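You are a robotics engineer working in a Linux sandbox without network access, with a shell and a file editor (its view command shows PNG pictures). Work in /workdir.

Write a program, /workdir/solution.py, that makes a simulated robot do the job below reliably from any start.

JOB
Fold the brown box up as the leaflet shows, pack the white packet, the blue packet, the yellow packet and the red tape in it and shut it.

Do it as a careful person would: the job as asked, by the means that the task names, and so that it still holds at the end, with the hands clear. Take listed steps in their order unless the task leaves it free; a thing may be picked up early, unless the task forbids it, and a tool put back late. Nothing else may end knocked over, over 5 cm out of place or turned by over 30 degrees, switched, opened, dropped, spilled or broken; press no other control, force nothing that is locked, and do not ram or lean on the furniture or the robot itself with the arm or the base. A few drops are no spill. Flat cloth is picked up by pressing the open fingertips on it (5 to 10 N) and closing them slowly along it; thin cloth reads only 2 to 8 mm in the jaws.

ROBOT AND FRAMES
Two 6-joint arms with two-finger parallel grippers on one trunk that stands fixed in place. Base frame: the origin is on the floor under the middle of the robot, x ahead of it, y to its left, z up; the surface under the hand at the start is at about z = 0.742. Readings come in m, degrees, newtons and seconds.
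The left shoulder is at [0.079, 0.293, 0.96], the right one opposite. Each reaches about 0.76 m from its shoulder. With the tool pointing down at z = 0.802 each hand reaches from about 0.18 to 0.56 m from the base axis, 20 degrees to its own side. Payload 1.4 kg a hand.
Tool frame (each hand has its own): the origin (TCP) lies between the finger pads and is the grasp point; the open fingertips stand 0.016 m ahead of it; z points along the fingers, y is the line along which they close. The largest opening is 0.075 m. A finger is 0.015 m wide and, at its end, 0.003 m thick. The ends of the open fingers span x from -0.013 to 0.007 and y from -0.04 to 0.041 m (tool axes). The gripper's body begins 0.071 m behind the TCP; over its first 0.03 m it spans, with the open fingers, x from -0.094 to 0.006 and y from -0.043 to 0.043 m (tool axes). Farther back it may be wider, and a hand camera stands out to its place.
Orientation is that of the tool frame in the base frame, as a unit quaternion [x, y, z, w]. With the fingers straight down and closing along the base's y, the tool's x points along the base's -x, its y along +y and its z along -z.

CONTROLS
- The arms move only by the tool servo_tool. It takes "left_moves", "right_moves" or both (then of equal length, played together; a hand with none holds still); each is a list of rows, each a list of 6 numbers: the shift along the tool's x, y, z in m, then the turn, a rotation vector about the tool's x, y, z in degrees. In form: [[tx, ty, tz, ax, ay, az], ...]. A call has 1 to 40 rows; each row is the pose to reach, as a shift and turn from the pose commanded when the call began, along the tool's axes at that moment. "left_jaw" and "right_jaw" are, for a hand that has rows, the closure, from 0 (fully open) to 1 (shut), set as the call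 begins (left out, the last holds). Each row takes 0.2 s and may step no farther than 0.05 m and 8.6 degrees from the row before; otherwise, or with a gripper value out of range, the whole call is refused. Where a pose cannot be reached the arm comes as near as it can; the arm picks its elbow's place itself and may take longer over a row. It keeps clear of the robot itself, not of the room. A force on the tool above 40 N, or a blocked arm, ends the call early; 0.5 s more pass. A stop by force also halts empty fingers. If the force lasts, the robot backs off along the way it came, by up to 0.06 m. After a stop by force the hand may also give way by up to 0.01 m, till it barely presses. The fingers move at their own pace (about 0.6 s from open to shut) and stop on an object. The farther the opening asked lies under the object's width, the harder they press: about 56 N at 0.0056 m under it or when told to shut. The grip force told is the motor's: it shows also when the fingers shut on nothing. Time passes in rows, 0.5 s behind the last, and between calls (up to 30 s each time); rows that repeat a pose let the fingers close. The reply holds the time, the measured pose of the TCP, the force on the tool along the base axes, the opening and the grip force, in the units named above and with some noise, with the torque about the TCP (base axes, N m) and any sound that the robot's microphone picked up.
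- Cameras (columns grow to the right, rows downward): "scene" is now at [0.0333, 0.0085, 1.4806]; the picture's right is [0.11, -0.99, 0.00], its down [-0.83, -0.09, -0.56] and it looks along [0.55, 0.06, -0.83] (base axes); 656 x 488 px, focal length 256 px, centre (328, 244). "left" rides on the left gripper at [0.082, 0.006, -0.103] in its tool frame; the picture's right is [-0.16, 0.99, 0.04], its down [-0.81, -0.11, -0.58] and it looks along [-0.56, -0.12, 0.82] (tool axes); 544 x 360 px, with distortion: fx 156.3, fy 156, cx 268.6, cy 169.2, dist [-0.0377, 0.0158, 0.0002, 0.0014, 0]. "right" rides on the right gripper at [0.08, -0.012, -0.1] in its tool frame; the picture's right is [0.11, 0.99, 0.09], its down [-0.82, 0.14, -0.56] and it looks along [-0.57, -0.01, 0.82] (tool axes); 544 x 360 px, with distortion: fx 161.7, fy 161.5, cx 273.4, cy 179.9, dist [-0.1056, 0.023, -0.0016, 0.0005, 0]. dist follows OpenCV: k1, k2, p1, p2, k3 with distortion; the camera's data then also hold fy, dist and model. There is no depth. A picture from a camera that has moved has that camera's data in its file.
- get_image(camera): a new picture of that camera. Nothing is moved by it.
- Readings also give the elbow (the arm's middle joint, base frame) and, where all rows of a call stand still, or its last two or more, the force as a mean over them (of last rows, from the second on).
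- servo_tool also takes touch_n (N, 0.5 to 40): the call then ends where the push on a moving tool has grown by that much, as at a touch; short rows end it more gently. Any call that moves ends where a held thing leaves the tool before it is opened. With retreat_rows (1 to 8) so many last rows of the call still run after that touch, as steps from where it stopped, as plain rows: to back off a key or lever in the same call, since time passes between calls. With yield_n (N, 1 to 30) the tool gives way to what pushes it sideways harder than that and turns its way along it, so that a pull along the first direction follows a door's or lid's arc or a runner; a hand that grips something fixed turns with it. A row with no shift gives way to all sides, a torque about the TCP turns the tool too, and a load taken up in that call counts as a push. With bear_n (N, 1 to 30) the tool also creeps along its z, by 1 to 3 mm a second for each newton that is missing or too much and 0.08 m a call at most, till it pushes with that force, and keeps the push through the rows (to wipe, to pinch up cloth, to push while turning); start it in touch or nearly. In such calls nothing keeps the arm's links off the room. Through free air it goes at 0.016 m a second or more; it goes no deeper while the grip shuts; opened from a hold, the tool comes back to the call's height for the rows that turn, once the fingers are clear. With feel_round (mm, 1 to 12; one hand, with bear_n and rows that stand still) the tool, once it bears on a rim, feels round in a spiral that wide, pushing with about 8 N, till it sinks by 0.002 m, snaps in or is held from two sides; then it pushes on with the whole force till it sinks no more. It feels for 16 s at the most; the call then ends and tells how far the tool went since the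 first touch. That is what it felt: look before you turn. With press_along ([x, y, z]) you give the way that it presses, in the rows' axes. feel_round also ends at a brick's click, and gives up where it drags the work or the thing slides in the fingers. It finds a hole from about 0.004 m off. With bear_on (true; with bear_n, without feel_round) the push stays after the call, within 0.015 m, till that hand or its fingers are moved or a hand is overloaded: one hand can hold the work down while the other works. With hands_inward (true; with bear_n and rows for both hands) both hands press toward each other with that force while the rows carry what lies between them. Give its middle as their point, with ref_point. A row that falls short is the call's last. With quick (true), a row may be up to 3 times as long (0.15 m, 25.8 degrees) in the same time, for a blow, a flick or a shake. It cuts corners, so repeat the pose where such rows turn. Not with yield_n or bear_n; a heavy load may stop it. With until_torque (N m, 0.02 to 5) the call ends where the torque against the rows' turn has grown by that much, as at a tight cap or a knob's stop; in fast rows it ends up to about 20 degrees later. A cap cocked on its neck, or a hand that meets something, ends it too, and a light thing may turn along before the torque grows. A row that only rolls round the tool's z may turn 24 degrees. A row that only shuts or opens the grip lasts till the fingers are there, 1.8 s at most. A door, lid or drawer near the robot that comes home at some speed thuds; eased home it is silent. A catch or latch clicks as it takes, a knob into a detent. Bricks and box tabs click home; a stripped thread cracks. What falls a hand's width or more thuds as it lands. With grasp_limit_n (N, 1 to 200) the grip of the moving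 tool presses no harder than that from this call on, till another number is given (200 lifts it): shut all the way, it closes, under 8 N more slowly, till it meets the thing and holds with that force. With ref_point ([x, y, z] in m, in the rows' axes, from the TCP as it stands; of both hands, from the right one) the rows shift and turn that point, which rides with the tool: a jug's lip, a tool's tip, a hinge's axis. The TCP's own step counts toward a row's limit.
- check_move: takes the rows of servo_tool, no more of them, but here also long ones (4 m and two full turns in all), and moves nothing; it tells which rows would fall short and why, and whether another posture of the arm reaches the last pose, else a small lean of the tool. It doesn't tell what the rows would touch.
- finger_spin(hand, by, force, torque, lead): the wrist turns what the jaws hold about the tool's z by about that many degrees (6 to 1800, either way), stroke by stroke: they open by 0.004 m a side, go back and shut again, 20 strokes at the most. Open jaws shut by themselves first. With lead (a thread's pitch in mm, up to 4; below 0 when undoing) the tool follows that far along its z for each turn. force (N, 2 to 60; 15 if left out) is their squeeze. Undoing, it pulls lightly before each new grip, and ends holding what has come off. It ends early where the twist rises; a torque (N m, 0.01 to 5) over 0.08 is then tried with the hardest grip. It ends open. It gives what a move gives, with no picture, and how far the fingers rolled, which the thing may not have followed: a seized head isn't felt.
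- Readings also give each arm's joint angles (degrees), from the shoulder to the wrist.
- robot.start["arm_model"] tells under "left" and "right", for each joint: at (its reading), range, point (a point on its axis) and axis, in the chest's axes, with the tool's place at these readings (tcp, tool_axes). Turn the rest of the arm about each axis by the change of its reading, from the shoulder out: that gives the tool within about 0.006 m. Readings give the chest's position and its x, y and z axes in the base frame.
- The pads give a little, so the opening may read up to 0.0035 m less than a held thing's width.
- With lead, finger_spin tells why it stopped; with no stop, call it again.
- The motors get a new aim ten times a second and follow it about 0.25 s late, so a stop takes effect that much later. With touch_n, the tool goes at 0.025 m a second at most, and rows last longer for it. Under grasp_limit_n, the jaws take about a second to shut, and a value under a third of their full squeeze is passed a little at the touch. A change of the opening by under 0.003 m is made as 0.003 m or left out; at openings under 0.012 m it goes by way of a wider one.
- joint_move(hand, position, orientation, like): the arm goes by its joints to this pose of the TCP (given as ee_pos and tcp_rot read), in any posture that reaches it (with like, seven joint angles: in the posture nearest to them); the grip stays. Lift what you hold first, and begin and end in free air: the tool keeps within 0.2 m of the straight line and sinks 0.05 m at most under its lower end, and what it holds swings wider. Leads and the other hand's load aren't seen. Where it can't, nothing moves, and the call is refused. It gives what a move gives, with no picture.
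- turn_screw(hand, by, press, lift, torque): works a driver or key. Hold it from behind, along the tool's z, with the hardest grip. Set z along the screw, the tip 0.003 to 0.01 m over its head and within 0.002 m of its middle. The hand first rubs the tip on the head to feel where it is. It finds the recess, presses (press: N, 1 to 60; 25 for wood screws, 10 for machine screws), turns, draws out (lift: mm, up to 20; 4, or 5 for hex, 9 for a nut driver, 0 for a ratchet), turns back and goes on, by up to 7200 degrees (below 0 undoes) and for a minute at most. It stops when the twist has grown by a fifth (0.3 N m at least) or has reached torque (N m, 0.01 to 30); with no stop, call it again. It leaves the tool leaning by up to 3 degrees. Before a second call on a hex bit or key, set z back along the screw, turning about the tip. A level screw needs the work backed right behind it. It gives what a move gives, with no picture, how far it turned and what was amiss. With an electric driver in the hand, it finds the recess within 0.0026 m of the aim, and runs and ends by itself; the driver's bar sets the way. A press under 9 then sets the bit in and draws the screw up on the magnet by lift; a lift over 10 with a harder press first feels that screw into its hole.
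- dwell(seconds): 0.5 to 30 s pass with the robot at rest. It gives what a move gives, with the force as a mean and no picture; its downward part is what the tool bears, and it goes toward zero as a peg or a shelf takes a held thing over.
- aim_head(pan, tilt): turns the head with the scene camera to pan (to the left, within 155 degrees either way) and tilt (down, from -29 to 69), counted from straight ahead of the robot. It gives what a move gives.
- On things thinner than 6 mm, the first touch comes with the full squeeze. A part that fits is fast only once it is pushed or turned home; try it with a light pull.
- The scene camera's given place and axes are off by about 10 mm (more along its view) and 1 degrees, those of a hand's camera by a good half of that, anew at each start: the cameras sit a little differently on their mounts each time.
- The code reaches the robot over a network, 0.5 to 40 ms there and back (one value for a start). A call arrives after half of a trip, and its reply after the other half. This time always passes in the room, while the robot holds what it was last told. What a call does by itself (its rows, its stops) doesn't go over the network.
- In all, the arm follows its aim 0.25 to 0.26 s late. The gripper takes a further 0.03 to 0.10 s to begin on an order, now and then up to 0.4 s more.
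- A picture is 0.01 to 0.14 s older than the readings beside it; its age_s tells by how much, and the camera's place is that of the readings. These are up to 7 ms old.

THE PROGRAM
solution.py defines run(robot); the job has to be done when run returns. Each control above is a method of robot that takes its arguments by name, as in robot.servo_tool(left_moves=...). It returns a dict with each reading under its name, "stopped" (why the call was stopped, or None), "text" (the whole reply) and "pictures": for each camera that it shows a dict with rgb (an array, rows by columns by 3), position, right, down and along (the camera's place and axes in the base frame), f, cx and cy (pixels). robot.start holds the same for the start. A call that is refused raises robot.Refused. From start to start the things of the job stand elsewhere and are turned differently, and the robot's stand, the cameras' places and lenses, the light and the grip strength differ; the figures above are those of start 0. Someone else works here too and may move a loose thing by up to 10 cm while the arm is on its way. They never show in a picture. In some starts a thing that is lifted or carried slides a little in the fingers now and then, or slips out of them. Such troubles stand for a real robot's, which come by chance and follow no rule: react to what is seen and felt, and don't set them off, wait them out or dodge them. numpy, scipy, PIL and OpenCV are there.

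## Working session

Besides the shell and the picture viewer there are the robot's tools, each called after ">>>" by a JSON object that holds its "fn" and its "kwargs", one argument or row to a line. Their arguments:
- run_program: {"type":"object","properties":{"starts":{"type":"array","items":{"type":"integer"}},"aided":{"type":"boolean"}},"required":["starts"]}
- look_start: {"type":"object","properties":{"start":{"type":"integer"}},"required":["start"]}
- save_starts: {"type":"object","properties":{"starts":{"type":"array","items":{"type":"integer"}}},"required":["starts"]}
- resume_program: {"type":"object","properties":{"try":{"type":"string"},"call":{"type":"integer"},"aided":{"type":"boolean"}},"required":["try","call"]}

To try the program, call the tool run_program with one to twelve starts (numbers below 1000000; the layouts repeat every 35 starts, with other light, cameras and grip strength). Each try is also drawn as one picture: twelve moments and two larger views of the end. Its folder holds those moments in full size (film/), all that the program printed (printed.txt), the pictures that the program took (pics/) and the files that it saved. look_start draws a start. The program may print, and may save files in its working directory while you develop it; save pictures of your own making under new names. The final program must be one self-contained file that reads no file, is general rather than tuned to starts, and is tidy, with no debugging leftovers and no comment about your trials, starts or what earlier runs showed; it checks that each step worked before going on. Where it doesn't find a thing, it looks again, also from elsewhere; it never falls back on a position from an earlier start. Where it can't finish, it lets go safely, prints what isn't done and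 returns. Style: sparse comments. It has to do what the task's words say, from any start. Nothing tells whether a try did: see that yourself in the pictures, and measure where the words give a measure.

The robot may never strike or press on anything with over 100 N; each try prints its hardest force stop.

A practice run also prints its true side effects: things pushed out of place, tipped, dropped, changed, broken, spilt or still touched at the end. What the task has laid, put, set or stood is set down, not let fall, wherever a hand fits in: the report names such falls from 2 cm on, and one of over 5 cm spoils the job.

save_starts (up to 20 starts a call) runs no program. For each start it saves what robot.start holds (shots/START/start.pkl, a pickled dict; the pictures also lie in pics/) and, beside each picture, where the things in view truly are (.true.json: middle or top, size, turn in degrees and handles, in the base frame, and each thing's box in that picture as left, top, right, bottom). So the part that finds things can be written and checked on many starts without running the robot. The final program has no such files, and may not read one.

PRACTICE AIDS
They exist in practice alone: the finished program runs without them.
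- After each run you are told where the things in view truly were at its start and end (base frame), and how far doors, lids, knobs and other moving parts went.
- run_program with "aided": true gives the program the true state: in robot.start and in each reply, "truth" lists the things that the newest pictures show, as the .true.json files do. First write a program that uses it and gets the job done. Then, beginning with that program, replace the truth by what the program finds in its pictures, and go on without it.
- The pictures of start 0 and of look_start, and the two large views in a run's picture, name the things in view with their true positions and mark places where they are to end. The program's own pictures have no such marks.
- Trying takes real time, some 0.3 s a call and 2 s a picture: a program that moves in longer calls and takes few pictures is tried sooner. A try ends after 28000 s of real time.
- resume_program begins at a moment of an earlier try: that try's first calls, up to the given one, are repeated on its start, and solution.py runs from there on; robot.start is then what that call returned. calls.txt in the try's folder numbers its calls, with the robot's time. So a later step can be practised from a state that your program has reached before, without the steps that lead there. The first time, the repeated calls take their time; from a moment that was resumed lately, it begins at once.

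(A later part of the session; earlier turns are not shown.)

```bash
cd /workdir && ls -la dev && wc -l dev/*.py
```

```text
total 344
drwxr-xr-x 3 agent agent   4096 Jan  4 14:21 .
drwxr-xr-x 8 agent agent   4096 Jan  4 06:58 ..
-rw-r--r-- 1 agent agent   2031 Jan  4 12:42 aided.py
-rw-r--r-- 1 agent agent   5998 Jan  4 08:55 arm.py
-rw-r--r-- 1 agent agent    231 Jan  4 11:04 b.sh
-rw-r--r-- 1 agent agent   3567 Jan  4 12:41 body.py
-rw-r--r-- 1 agent agent   1015 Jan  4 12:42 brief.py
-rw-r--r-- 1 agent agent    228 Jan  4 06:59 build.py
-rw-r--r-- 1 agent agent   5657 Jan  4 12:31 carton.py
-rw-r--r-- 1 agent agent   6017 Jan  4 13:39 dbg.py
-rw-r--r-- 1 agent agent  22537 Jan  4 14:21 fold.py
-rw-r--r-- 1 agent agent   4727 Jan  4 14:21 job.py
-rw-r--r-- 1 agent agent   2158 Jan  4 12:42 kin.py
-rw-r--r-- 1 agent agent    110 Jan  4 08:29 last.sh
-rw-r--r-- 1 agent agent 140214 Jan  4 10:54 layouts.pkl
-rw-r--r-- 1 agent agent    198 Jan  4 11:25 mall.sh
-rw-r--r-- 1 agent agent   1772 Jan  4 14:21 mock.py
-rw-r--r-- 1 agent agent    325 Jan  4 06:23 mont.py
drwxr-xr-x 4 agent agent   4096 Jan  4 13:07 old
-rw-r--r-- 1 agent agent   9930 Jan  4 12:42 pack.py
-rw-r--r-- 1 agent agent  14087 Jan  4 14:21 plan.py
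-rw-r--r-- 1 agent agent     15 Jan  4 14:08 resume.txt
-rw-r--r-- 1 agent agent   6538 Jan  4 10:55 rig.py
-rw-r--r-- 1 agent agent    805 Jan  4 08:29 show.py
-rw-r--r-- 1 agent agent    840 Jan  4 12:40 t1.py
-rw-r--r-- 1 agent agent    447 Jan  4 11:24 t2.py
-rw-r--r-- 1 agent agent    437 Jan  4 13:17 t3.py
-rw-r--r-- 1 agent agent   8570 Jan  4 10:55 vis.py
-rw-r--r-- 1 agent agent   4642 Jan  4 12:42 watch.py
-rw-r--r-- 1 agent agent    253 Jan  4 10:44 x1.py
-rw-r--r-- 1 agent agent    214 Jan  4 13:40 x2.py
-rw-r--r-- 1 agent agent   1873 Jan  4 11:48 x3.py
-rw-r--r-- 1 agent agent    216 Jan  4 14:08 x4.py
-rw-r--r-- 1 agent agent    345 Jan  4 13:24 x5.py
    39 dev/aided.py
   121 dev/arm.py
    67 dev/body.py
    18 dev/brief.py
     7 dev/build.py
   116 dev/carton.py
    82 dev/dbg.py
   378 dev/fold.py
   115 dev/job.py
    91 dev/kin.py
    37 dev/mock.py
     8 dev/mont.py
   161 dev/pack.py
   254 dev/plan.py
   119 dev/rig.py
    15 dev/show.py
    14 dev/t1.py
    11 dev/t2.py
     9 dev/t3.py
   167 dev/vis.py
    81 dev/watch.py
     6 dev/x1.py
     4 dev/x2.py
    27 dev/x3.py
     7 dev/x4.py
     7 dev/x5.py
  1961 total
```

```bash
cd /workdir/dev && cat kin.py arm.py body.py
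```

```text
import heapq
from functools import lru_cache
from itertools import islice, product
from types import SimpleNamespace

import cv2
import numpy as np
from scipy import ndimage
from scipy.optimize import least_squares
from scipy.spatial import ConvexHull
from scipy.spatial.distance import cdist
from scipy.spatial.transform import Rotation

MM = 0.001
EX, EY, UP = np.eye(3)


WHYS = {}  #D
def log(*a):  #D
    with open('log.txt', 'a') as f: print(*a, file=f)  #D
class Failed(Exception):
    pass


class NoWay(Failed):
    pass


class Setback(Failed):
    pass


# ---------------------------------------------------------------- geometry


def unit(v):
    v = np.asarray(v, float)
    return v / np.maximum(np.linalg.norm(v, axis=-1, keepdims=True), 1e-12)


def sind(degrees):
    return np.sin(np.radians(degrees))


def cosd(degrees):
    return np.cos(np.radians(degrees))


def turn(vector):
    """Rotation matrix of a rotation vector in degrees."""
    return cv2.Rodrigues(np.radians(np.asarray(vector, float)))[0]


def turn_vector(matrix):
    return Rotation.from_matrix(matrix).as_rotvec(degrees=True)


def frame(position=(0, 0, 0), axes=np.eye(3)):
    pose = np.eye(4)
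    pose[:3, :3], pose[:3, 3] = axes, position
    return pose


def invert(pose):
    return frame(-pose[:3, :3].T @ pose[:3, 3], pose[:3, :3].T)


def apply(pose, points):
    return np.asarray(points, float) @ pose[:3, :3].T + pose[:3, 3]


def about(point, axis, degrees):
    """The motion that turns about a line."""
    axes = turn(np.asarray(axis, float) * degrees)
    return frame(point - axes @ point, axes)


def nudge(six):
    """A small motion, from three shifts in mm and three turns in degrees."""
    return frame(np.asarray(six[:3]) * MM, turn(six[3:6]))


def blend(a, b, share):
    spin = turn_vector(a[:3, :3].T @ b[:3, :3])
    return frame(a[:3, 3] + share * (b[:3, 3] - a[:3, 3]), a[:3, :3] @ turn(share * spin))


def gap(a, b):
    """Distance (m) and angle (degrees) between two poses."""
    cosine = (np.trace(a[:3, :3].T @ b[:3, :3]) - 1) / 2
    return np.linalg.norm(a[:3, 3] - b[:3, 3]), np.degrees(np.arccos(np.clip(cosine, -1, 1)))
from kin import *

# ---------------------------------------------------------------- arms

JOINTS = [0, 1, 3, 4, 5, 6]
SQUARE = np.array([0.0, 0.0, 90.0, 90.0, 90.0, 0.0])
STRAIGHTEST = 32.0
DOWN = np.diag([-1.0, 1.0, -1.0])
TIP = frame([0, 0, 0.016])
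SAG = np.array([0, 0.07, 0.02, 0.5, 0.5, 0.5])  # degrees per N m
SOFTNESS = np.degrees(1 / np.array([80.0, 80, 80, 10, 10, 10]))
FRICTION = np.array([0.17, 0.38, 0.26, 0.2, 0.2, 0.2])  # degrees of lag


class Arm:
    """One arm with its calibration. Its poses are those of the point between the fingertips."""

    def __init__(self, name, model, chest):
        self.name = name
        self.range = np.array(model["range"])[JOINTS]
        self.range[2, 0] = STRAIGHTEST
        self.points, self.axes = [], []
        pose = frame(chest)
        for j, angle in zip(JOINTS, SQUARE):
            point, axis = np.array(model["point"][j]), unit(model["axis"][j])
            self.points.append(apply(pose, point))
            self.axes.append(np.round(pose[:3, :3] @ axis))
            pose = pose @ about(point, axis, angle - model["at"][j])
        tool_axes = np.round(pose[:3, :3] @ np.array(model["tool_axes"]).T)
        self.tool = frame(apply(pose, model["tcp"]), tool_axes) @ TIP
        self.wrist = np.array([*self.points[3][:2], self.points[4][2]])
        self.offsets, self.foot, self.mount = np.zeros(6), np.eye(4), np.eye(4)
        self.shift = np.zeros(3)
        self.aim = self.read = self.goal = None
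        self.push, self.lead = np.zeros(6), np.zeros(6)
        self.opening, self.force = 0.075, np.zeros(3)

    def links(self, angles):
        poses, pose = [], np.eye(4)
        for point, axis, angle in zip(self.points, self.axes, angles - SQUARE):
            pose = pose @ about(point, axis, angle)
            poses.append(pose)
        return poses

    def forward(self, angles):
        return self.links(angles)[-1] @ self.tool

    def inverse(self, pose):
        """Joint angles for a pose, and their least distance from a limit."""
        foot, shoulder, elbow, fore = self.points[:4]
        motion = pose @ invert(self.tool)
        wrist = apply(motion, self.wrist) - foot
        heading = np.arctan2(wrist[1], wrist[0])
        m = turn(-np.degrees(heading) * UP) @ motion[:3, :3]
        pitch, roll = np.arctan2(m[0, 2], m[2, 2]), np.arctan2(m[1, 0], m[1, 1])
        lean = -np.arcsin(np.clip(m[1, 2], -1, 1))
        drop = fore[2] - self.wrist[2]
        out = np.hypot(*wrist[:2]) + drop * np.sin(pitch) - (shoulder - foot)[0]
        high = wrist[2] + drop * np.cos(pitch) - (shoulder - foot)[2]
        upper, lower = np.linalg.norm(elbow - shoulder), np.linalg.norm(fore - elbow)
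        cosine = (out ** 2 + high ** 2 - upper ** 2 - lower ** 2) / (2 * upper * lower)
        bend = np.arccos(np.clip(cosine, -1, 1))
        first = np.arctan2(out, high) - np.arctan2(lower * np.sin(bend), upper + lower * np.cos(bend))
        second = bend + np.arctan2((fore - elbow)[2], (fore - elbow)[0])
        angles = np.degrees([heading * self.axes[0][2], first, second, np.pi + pitch - first - second,
                             np.pi / 2 + lean * self.axes[4][0], roll * self.axes[5][2]])
        return angles, self.margin(angles) - 200 * max(cosine - 1, 0)

    def margin(self, angles):
        return min(np.min(angles - self.range[:, 0]), np.min(self.range[:, 1] - angles))

    def sag(self, angles):
        links, p = self.links(angles), self.points
        middles = [p[0], (p[1] + p[2]) / 2, (p[2] + p[3]) / 2, p[3] + [0.02, 0, -0.05], self.wrist,
                   self.wrist + [-0.01, 0, -0.08]]
        weights = 9.8 * np.array([0, 1.4, 1.0, 0.45, 0.35, 0.6])
        places = np.array([apply(link, middle) for link, middle in zip(links, middles)])
        torques = np.zeros(6)
        for j, link in enumerate(links):
            lever, axis = weights[j:] @ (places[j:] - apply(link, p[j])), link[:3, :3] @ self.axes[j]
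            torques[j] = lever[0] * axis[1] - lever[1] * axis[0]
        return SAG * torques

    def base(self, angles):
        """The readings' error as a whole. Its shift dwindles as the arm gets straight."""
        outward = abs(self.shift @ turn(angles[0] * self.axes[0])[:, 0]) / MM
        return frame(self.shift * min(1, 0.415 * max(angles[2] - 14, 1) / max(outward, 0.1))) @ self.foot

    def to_true(self, read, push=np.zeros(6)):
        angles = self.inverse(read)[0]
        give = SAG * self.torques(angles, push) if np.any(push) else 0
        return self.base(angles) @ self.forward(angles + self.offsets + self.sag(angles) - give)

    def solve(self, pose):
        """The links' true angles for a pose, and their distance from a limit."""
        angles = self.inverse(frame(-self.shift) @ pose)[0]
        for _ in range(2):
            angles, margin = self.inverse(invert(self.base(angles)) @ pose)
        return angles, min(margin, self.margin(angles - self.offsets))

    def torques(self, angles, push):
        links = self.links(angles)
        tip = (links[-1] @ self.tool)[:3, 3]
        return np.array([(np.cross(tip - apply(link, point), push[:3]) + push[3:]) @ link[:3, :3] @ axis
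                         for link, point, axis in zip(links, self.points, self.axes)])

    def motors(self, pose, push=np.zeros(6)):
        """The motors' angles for a pose, and what must be added to them to push with a force."""
        angles = self.solve(pose)[0]
        give = self.torques(angles, push) * (SOFTNESS + SAG) if np.any(push) else 0
        return angles - self.offsets - self.sag(angles), give

    def lack(self):
        """The push that the fingertips lack to be at their goal."""
        angles = self.solve(self.goal)[0]
        levers = np.array([self.torques(angles, way) for way in np.eye(6)[:3]])
        return np.r_[np.linalg.solve(levers * np.radians(SOFTNESS) @ levers.T, (self.goal - self.pose)[:3, 3]), 0, 0, 0]

    @property
    def pose(self):
        return self.to_true(self.read, self.push)
from arm import *

# ---------------------------------------------------------------- the robot's shape


def corners(xs, ys, zs):
    return np.array([[x, y, z] for x in xs for y in ys for z in zs], float)


FINGER = np.vstack([corners((-7.5, 7.5), (0, 3), [0]), corners((-60, 7.5), (0, 22), [-72])]) * MM
PALM = corners((-94, 7), (-48, 48), (-87, -112)) * MM
KNUCKLE = np.vstack([corners((-44, 7.5), (0, 17), [-48]), corners((-90, 7.5), (0, 26), (-70, -87))]) * MM
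CAMERA = np.vstack([corners((66, 100), (-20, 20), (-104, -140)), corners([0], (-12, 12), (-125, -150))]) * MM
TRUNK = np.array([[[-0.1, -0.43, 0.79], [0.152, 0.43, 0.862]]] +
                 [[[-0.02, y - 0.06, 0.86], [0.125, y + 0.06, 0.99]] for y in (-0.293, 0.293)])


class Solid:
    def __init__(self, points):
        self.points, self.planes = points, np.unique(ConvexHull(points).equations.round(6), axis=0)

    def distance(self, points):
        return np.min((points @ self.planes[:, :3].T + self.planes[:, 3]).max(1), initial=1)


JAW_PARTS, HAND_PARTS = [Solid(FINGER), Solid(KNUCKLE)], [Solid(PALM), Solid(CAMERA)]


class Shape:
    """An arm in one posture: its hand as convex solids, the rest as a chain of balls."""

    RADII = np.r_[[0.042] * 7, [0.04] * 7, [0.036] * 6]

    def __init__(self, arm, angles, opening, base=np.eye(4)):
        links = base @ np.array(arm.links(angles))
        self.pose, self.opening = links[5] @ arm.tool, opening
        shoulder, elbow, fore = (apply(links[j], arm.points[j]) for j in (1, 2, 3))
        wrist, palm = apply(links[3], arm.wrist), apply(self.pose, [-0.044, 0, -0.135])
        self.balls = np.vstack([np.linspace(shoulder, elbow, 7),
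                                np.linspace(apply(links[2], arm.points[2] + [0.03, 0, 0.055]), fore, 7),
                                np.linspace(wrist, palm, 3), apply(links[3], arm.wrist + [[0, 0, 0.035], [0.035, 0, 0], [0.03, 0, 0.04]])])
        jaw = np.vstack([FINGER, KNUCKLE]) + EY * opening / 2
        self.corners = apply(self.pose, np.vstack([jaw[:4], jaw[:4] * [1, -1, 1], jaw[4:], jaw[4:] * [1, -1, 1], PALM, CAMERA]))

    def bodies(self):
        """Convex bodies that cover the arm."""
        cube = corners((-1, 1), (-1, 1), (-1, 1)) * 0.034
        jaws = [(part + EY * self.opening / 2) * [1, sign, 1] for part in (FINGER, KNUCKLE) for sign in (1, -1)]
        return [apply(self.pose, part) for part in (*jaws, PALM, CAMERA)] + \
            [np.vstack([self.balls[a] + cube, self.balls[b] + cube]) for a, b in ((0, 6), (6, 7), (7, 13), (13, 19), (18, 19), (17, 16))]

    def distance(self, points, fingers=True):
        local = apply(invert(self.pose), points)
        local = local[np.linalg.norm(local - [0, 0, -0.08], axis=1) < 0.18]
        folded = np.c_[local[:, 0], np.abs(local[:, 1]) - self.opening / 2, local[:, 2]]
        folded = folded[fingers | (folded[:, 1] > MM)]
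        return min(*(part.distance(local) for part in HAND_PARTS), *(part.distance(folded) for part in JAW_PARTS[not fingers:]),
                   np.min(cdist(points, self.balls) - self.RADII, initial=1))

    def from_trunk(self):
        points = np.vstack([self.corners, self.balls[10:]])[:, None]
        away = np.linalg.norm(points - np.clip(points, TRUNK[:, 0], TRUNK[:, 1]), axis=2).min(1)
        return np.min(away - np.r_[np.zeros(len(self.corners)), self.RADII[10:]])

    def from_arm(self, other):
        return min(self.distance(other.corners), other.distance(self.corners),
                   self.distance(other.balls) - 0.04, other.distance(self.balls) - 0.04)
```

```bash
cd /workdir/dev && cat carton.py rig.py
```

```text
from body import *

# ---------------------------------------------------------------- the box

CARD = 3.0


def mirrored(half):
    return np.vstack([half, (np.array(half) * [-1, 1])[::-1]])


def rim(polygon, step=5):
    """Points (mm) along a counter-clockwise polygon, with the directions of its edges."""
    points, ways = [], []
    for a, b in zip(polygon, np.roll(polygon, -1, 0)):
        count = int(np.linalg.norm(b - a) / step)
        for k in range(count if count > 1 else 0):
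            points.append([*(a + (b - a) * (k + 0.5) / count), 0])
            ways.append([*unit(b - a), 0])
    return np.array(points), np.array(ways)


class Panel:
    """A part of the blank, in mm as it lies flat. Its hinge's frame has x along the crease and y out into the panel."""

    def __init__(self, parent, crease, out, outline):
        self.parent, self.outline = parent, np.array(outline, float)
        self.hinge = frame(np.r_[crease, 0] * MM, np.stack([np.cross(out, UP), out, UP], 1))
        self.length = np.max((self.outline - crease) @ out[:2])
        edges = np.roll(self.outline, -1, 0) - self.outline
        normals = unit(edges[:, ::-1] * [1, -1])
        self.lines = np.c_[normals, -(normals * self.outline).sum(1)]
        grid = corners(*(np.arange(a, b, 12) for a, b in zip(self.outline.min(0), self.outline.max(0))), [0])
        self.points = np.vstack([rim(self.outline, 8)[0], np.c_[self.outline, 0 * edges[:, 0]],
                                 grid[self.outside(grid) < -5]]) * MM

    @lru_cache(4096)
    def turned(self, angle):
        return about(self.hinge[:3, 3], self.hinge[:3, 0], angle)

    def outside(self, points):
        return (points[..., :2] @ self.lines[:, :2].T + self.lines[:, 2]).max(-1)


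def cut_blank():
    panels = {
        "floor": Panel(None, (0, 0), EY, mirrored([[91.5, -96.6], [91.5, 96.6]])),
        "front wall": Panel("floor", (0, -96.6), -EY, mirrored([[93, -147.7], [93, -96.6]])),
        "wall top": Panel("front wall", (0, -147.7), -EY, mirrored([[88.7, -154.3], [88.7, -147.7]])),
        "inner wall": Panel("wall top", (0, -154.3), -EY, mirrored([[86.3, -205], [88.7, -154.3]])),
        "back wall": Panel("floor", (0, 96.6), EY, mirrored([[92, 96.6], [92, 147.6]])),
        "lid": Panel("back wall", (0, 147.6), EY, mirrored([[87.5, 147.6], [87.5, 330]])),
        "flap": Panel("lid", (0, 330), EY, mirrored([[83.5, 330], [71, 373]]))}
    for side, sign in (("right ", 1), ("left ", -1)):
        for name, parent, crease, out, outline in (
                ("side", "floor", (91.5, 0), EX, [[91.5, -93], [142.5, -93], [142.5, 93], [91.5, 93]]),
                ("front ear", side + "side", (118, -93), -EY, [[94.5, -154.5], [130, -154.5], [141, -133], [141, -93], [94.5, -93]]),
                ("back ear", side + "side", (118, 93), EY, [[94.5, 93], [141, 93], [141, 131], [130, 151], [94.5, 151]]),
                ("wing", "lid", (87.5, 253), EX, [[87.5, 152], [100, 157], [112, 168], [122, 182], [131, 200], [131, 307], [87.5, 323]])):
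            flip = np.array([sign, 1])
            panels[side + name] = Panel(parent, crease * flip, out * [sign, 1, 1], (outline * flip)[::sign])
    return panels


PANELS = cut_blank()


class Carton:
    """The box: the pose of its floor and the angles of its creases."""

    def __init__(self, pose, angles=None):
        self.pose, self.angles, self.frames = pose, {**dict.fromkeys(PANELS, 0.0), **(angles or {})}, {None: pose}
        for name, panel in PANELS.items():
            self.frames[name] = self.frames[panel.parent] @ panel.turned(self.angles[name])

    def bent(self, angles):
        return Carton(self.pose, {**self.angles, **angles})

    def moved(self, motion):
        return Carton(motion @ self.pose, self.angles)

    def crease(self, name):
        """A panel's hinge, length and angle. The wall's top counts to both the walls that it joins."""
        panel = PANELS["wall top" if name == "inner wall" else name]
        hinge = self.frames[panel.parent] @ panel.hinge
        last, reach = ("wall top", 8) if name == "front wall" else (name, PANELS[name].length)
        edge = apply(invert(hinge) @ self.frames[last] @ PANELS[last].hinge, reach * MM * EY) / MM
        return hinge, np.hypot(*edge[1:]), np.degrees(np.arctan2(-edge[1], edge[2])) + 90

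    def cloud(self, names=PANELS):
        return np.vstack([np.zeros((0, 3))] + [apply(self.frames[name], PANELS[name].points) for name in names])


def family(name):
    """A panel with those that hang on it."""
    return {name}.union(*(family(child) for child, panel in PANELS.items() if panel.parent == name))


# ---------------------------------------------------------------- the things to pack

SIZES = {"white packet": (58, 46, 22), "blue packet": (58, 42, 21), "yellow packet": (55, 36, 20), "red tape": (54, 54, 19)}


class Thing:
    """A packet or the tape. Its pose is that of the middle of its underside."""

    def __init__(self, name, pose, size=None):
        self.name, self.pose, self.size = name, pose, np.array(SIZES[name] if size is None else size, float)
        self.round = self.size[0] == self.size[1]
        spokes = np.arange(0, 360, 30) if self.round else np.arange(45, 360, 90)
        self.outline = np.c_[cosd(spokes), sind(spokes)] * self.size[:2] / (2 if self.round else np.sqrt(2))
        edge = np.vstack([rim(self.outline)[0], np.c_[self.outline, 0 * spokes]])
        self.cloud = apply(pose, np.vstack([edge * share + self.size[2] * level * UP for share, level in ((1, 0.4), (1, 1), (0.5, 1))]) * MM)

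    def moved(self, motion):
        return Thing(self.name, motion @ self.pose, self.size)
from vis import *

# ---------------------------------------------------------------- robot

SEEN_FINGER = np.array([[3, 0, 0], [-4, 0, 0], [3, 3, 0], [-4, 3, 0], [8, 0, -70], [8, 34, -70], [-35, 0, -70], [-35, 28, -70], [5, 5, -90], [-60, 0, -90]]) * MM
SEEN_PALM = corners((-94, 8), (-48, 48), (-85, -125)) * MM
PLATE = corners((-0.06, 0.125), (-0.405, 0.405), [0.893])


class Rig:
    def __init__(self, robot):
        self.robot = robot
        start = robot.start
        self.arms = [Arm(name, start["arm_model"][name], start["chest position"]) for name in ("left", "right")]
        self.left, self.right = self.arms
        self.head, self.clicks = np.eye(4), 0
        self.note(start)
        for arm in self.arms:
            arm.aim = arm.goal = arm.read
            arm.bracket = invert(arm.read) @ View(start["pictures"][arm.name]).given

    def note(self, reply):
        for arm in self.arms:
            axes = Rotation.from_quat(reply[arm.name + "_tcp_rot"]).as_matrix()
            arm.read = frame(reply[arm.name + "_ee_pos"], axes) @ TIP
            arm.opening, arm.force = reply[arm.name + "_opening"], np.array(reply[arm.name + "_wrist_force"])
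        self.clicks += sum(line.count("click") for line in reply["text"].splitlines() if line.startswith("heard"))
        return reply

    def shape(self, arm, pose, opening):
        angles = arm.solve(pose)[0]
        return Shape(arm, angles, opening, arm.base(angles))

    def look(self, arm=None):
        name = arm.name if arm else "scene"
        view = View(self.robot.get_image(camera=name)["pictures"][name])
        if arm:
            angles = arm.inverse(view.given @ invert(arm.bracket))[0]
            view.arm, view.angles = arm, angles + arm.sag(angles) - SAG * arm.torques(angles, arm.push)
        view.pose = view.placed(self.head)
        view.hide(apply(invert(view.pose), PLATE))
        for other in self.arms:
            if other is arm:
                finger = SEEN_FINGER + EY * arm.opening / 2
                for body in (SEEN_PALM, finger, finger * [1, -1, 1]):
                    view.hide(apply(invert(arm.bracket @ arm.mount), body))
            else:
                for body in self.shape(other, other.pose, other.opening).bodies():
                    view.hide(apply(invert(view.pose), body))
        return view

    def jump(self, arm, pose):
        tcp = arm.forward(arm.motors(pose)[0]) @ invert(TIP)
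        self.note(self.robot.joint_move(hand=arm.name, position=tcp[:3, 3].tolist(),
                                        orientation=Rotation.from_matrix(tcp[:3, :3]).as_quat().tolist()))
        arm.aim, arm.goal = tcp @ TIP, pose

    def send(self, rows, jaws=None, **options):
        """Plays rows of motor-side poses."""
        count = max(len(r) for r in rows.values())
        rows = {arm: r + [r[-1]] * (count - len(r)) for arm, r in rows.items()}
        for first in range(0, count, 40):
            call = dict(options)
            for arm, poses in rows.items():
                steps = [TIP @ invert(arm.aim) @ pose @ invert(TIP) for pose in poses[first:first + 40]]
                call[arm.name + "_moves"] = [[*map(float, s[:3, 3]), *map(float, turn_vector(s[:3, :3]))] for s in steps]
                if jaws and arm in jaws:
                    call[arm.name + "_jaw"] = float(np.clip(1 - jaws[arm] / 0.075, 0, 1))
            reply = self.note(self.robot.servo_tool(**call))
            short = reply["stopped"] or "out of reach" in reply["text"]
            for arm, poses in rows.items():
                arm.aim = poses[first:first + 40][-1]
            for arm in self.arms if reply["stopped"] else rows if short else ():
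                arm.aim, arm.goal, arm.push = arm.read, arm.pose, np.zeros(6)
            self.robot.moved(self, {a: p[first:first + 40] for a, p in rows.items()}, reply)  #D
            if short:
                break
        return reply

    def move(self, paths, speed=0.08, jaws=None, wait=0, **options):
        """Moves the fingertips in straight lines. A path's entry is a pose, or a pose with the force to push with."""
        paths = {arm: [(arm.goal, arm.push)] + [w if isinstance(w, tuple) else (w, np.zeros(6))
                                                for w in (p if isinstance(p, list) else [p])] for arm, p in paths.items()}
        rows, last = {arm: [] for arm in paths}, {arm: arm.motors(arm.goal)[0] for arm in paths}
        for k in range(1, max(map(len, paths.values()))):
            legs = {arm: (*p[min(k - 1, len(p) - 1)], *p[min(k, len(p) - 1)]) for arm, p in paths.items()}
            count = int(1 + max(max(gap(a, b)[0] / (0.2 * speed), gap(a, b)[1] / 7 + np.linalg.norm(f - g) / 4)
                                for a, f, b, g in legs.values()))
            for arm, (a, f, b, g) in legs.items():
                for share in np.arange(1, count + 1) / count:
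                    arm.goal, arm.push = blend(a, b, share), f + share * (g - f)
                    angles, give = arm.motors(arm.goal, arm.push)
                    arm.lead, last[arm] = np.clip(arm.lead + 2 * (angles - last[arm]), -FRICTION, FRICTION), angles
                    rows[arm].append(arm.forward(angles + give + arm.lead))
        return self.send({arm: r + r[-1:] * wait for arm, r in rows.items()}, jaws, **options)

    def swing(self, arm, pose, route=(), opening=None):
        """Moves by the joints, through the postures of a route."""
        stops = [arm.inverse(arm.aim)[0], *(angles - arm.offsets for angles in route), arm.motors(pose)[0]]
        arm.goal, arm.push, arm.lead = pose, np.zeros(6), np.clip(stops[-1] - stops[-2], -FRICTION, FRICTION)
        stops[-1], rows = stops[-1] + arm.lead, []
        for a, b in zip(stops, stops[1:]):
            for count in range(1, 200):
                poses = [arm.forward(angles) for angles in np.linspace(a, b, count + 1)]
                if all(np.all(np.less(gap(p, q), (0.035, 8))) for p, q in zip(poses, poses[1:])):
                    break
            rows += poses[1:] + poses[-1:]
        return self.send({arm: rows}, None if opening is None else {arm: opening})

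    def settle(self, arm, pose, within=0.001, tries=3):
        for _ in range(tries):
            miss = pose[:3, 3] - arm.pose[:3, 3]
            if np.linalg.norm(miss) < within:
                break
            self.move({arm: frame(miss) @ arm.goal}, wait=1)

    def parked(self, arm):
        side = 1 if arm is self.left else -1
        return frame([0.2, 0.52 * side, 1.0], turn(UP * 55 * side) @ DOWN)
```

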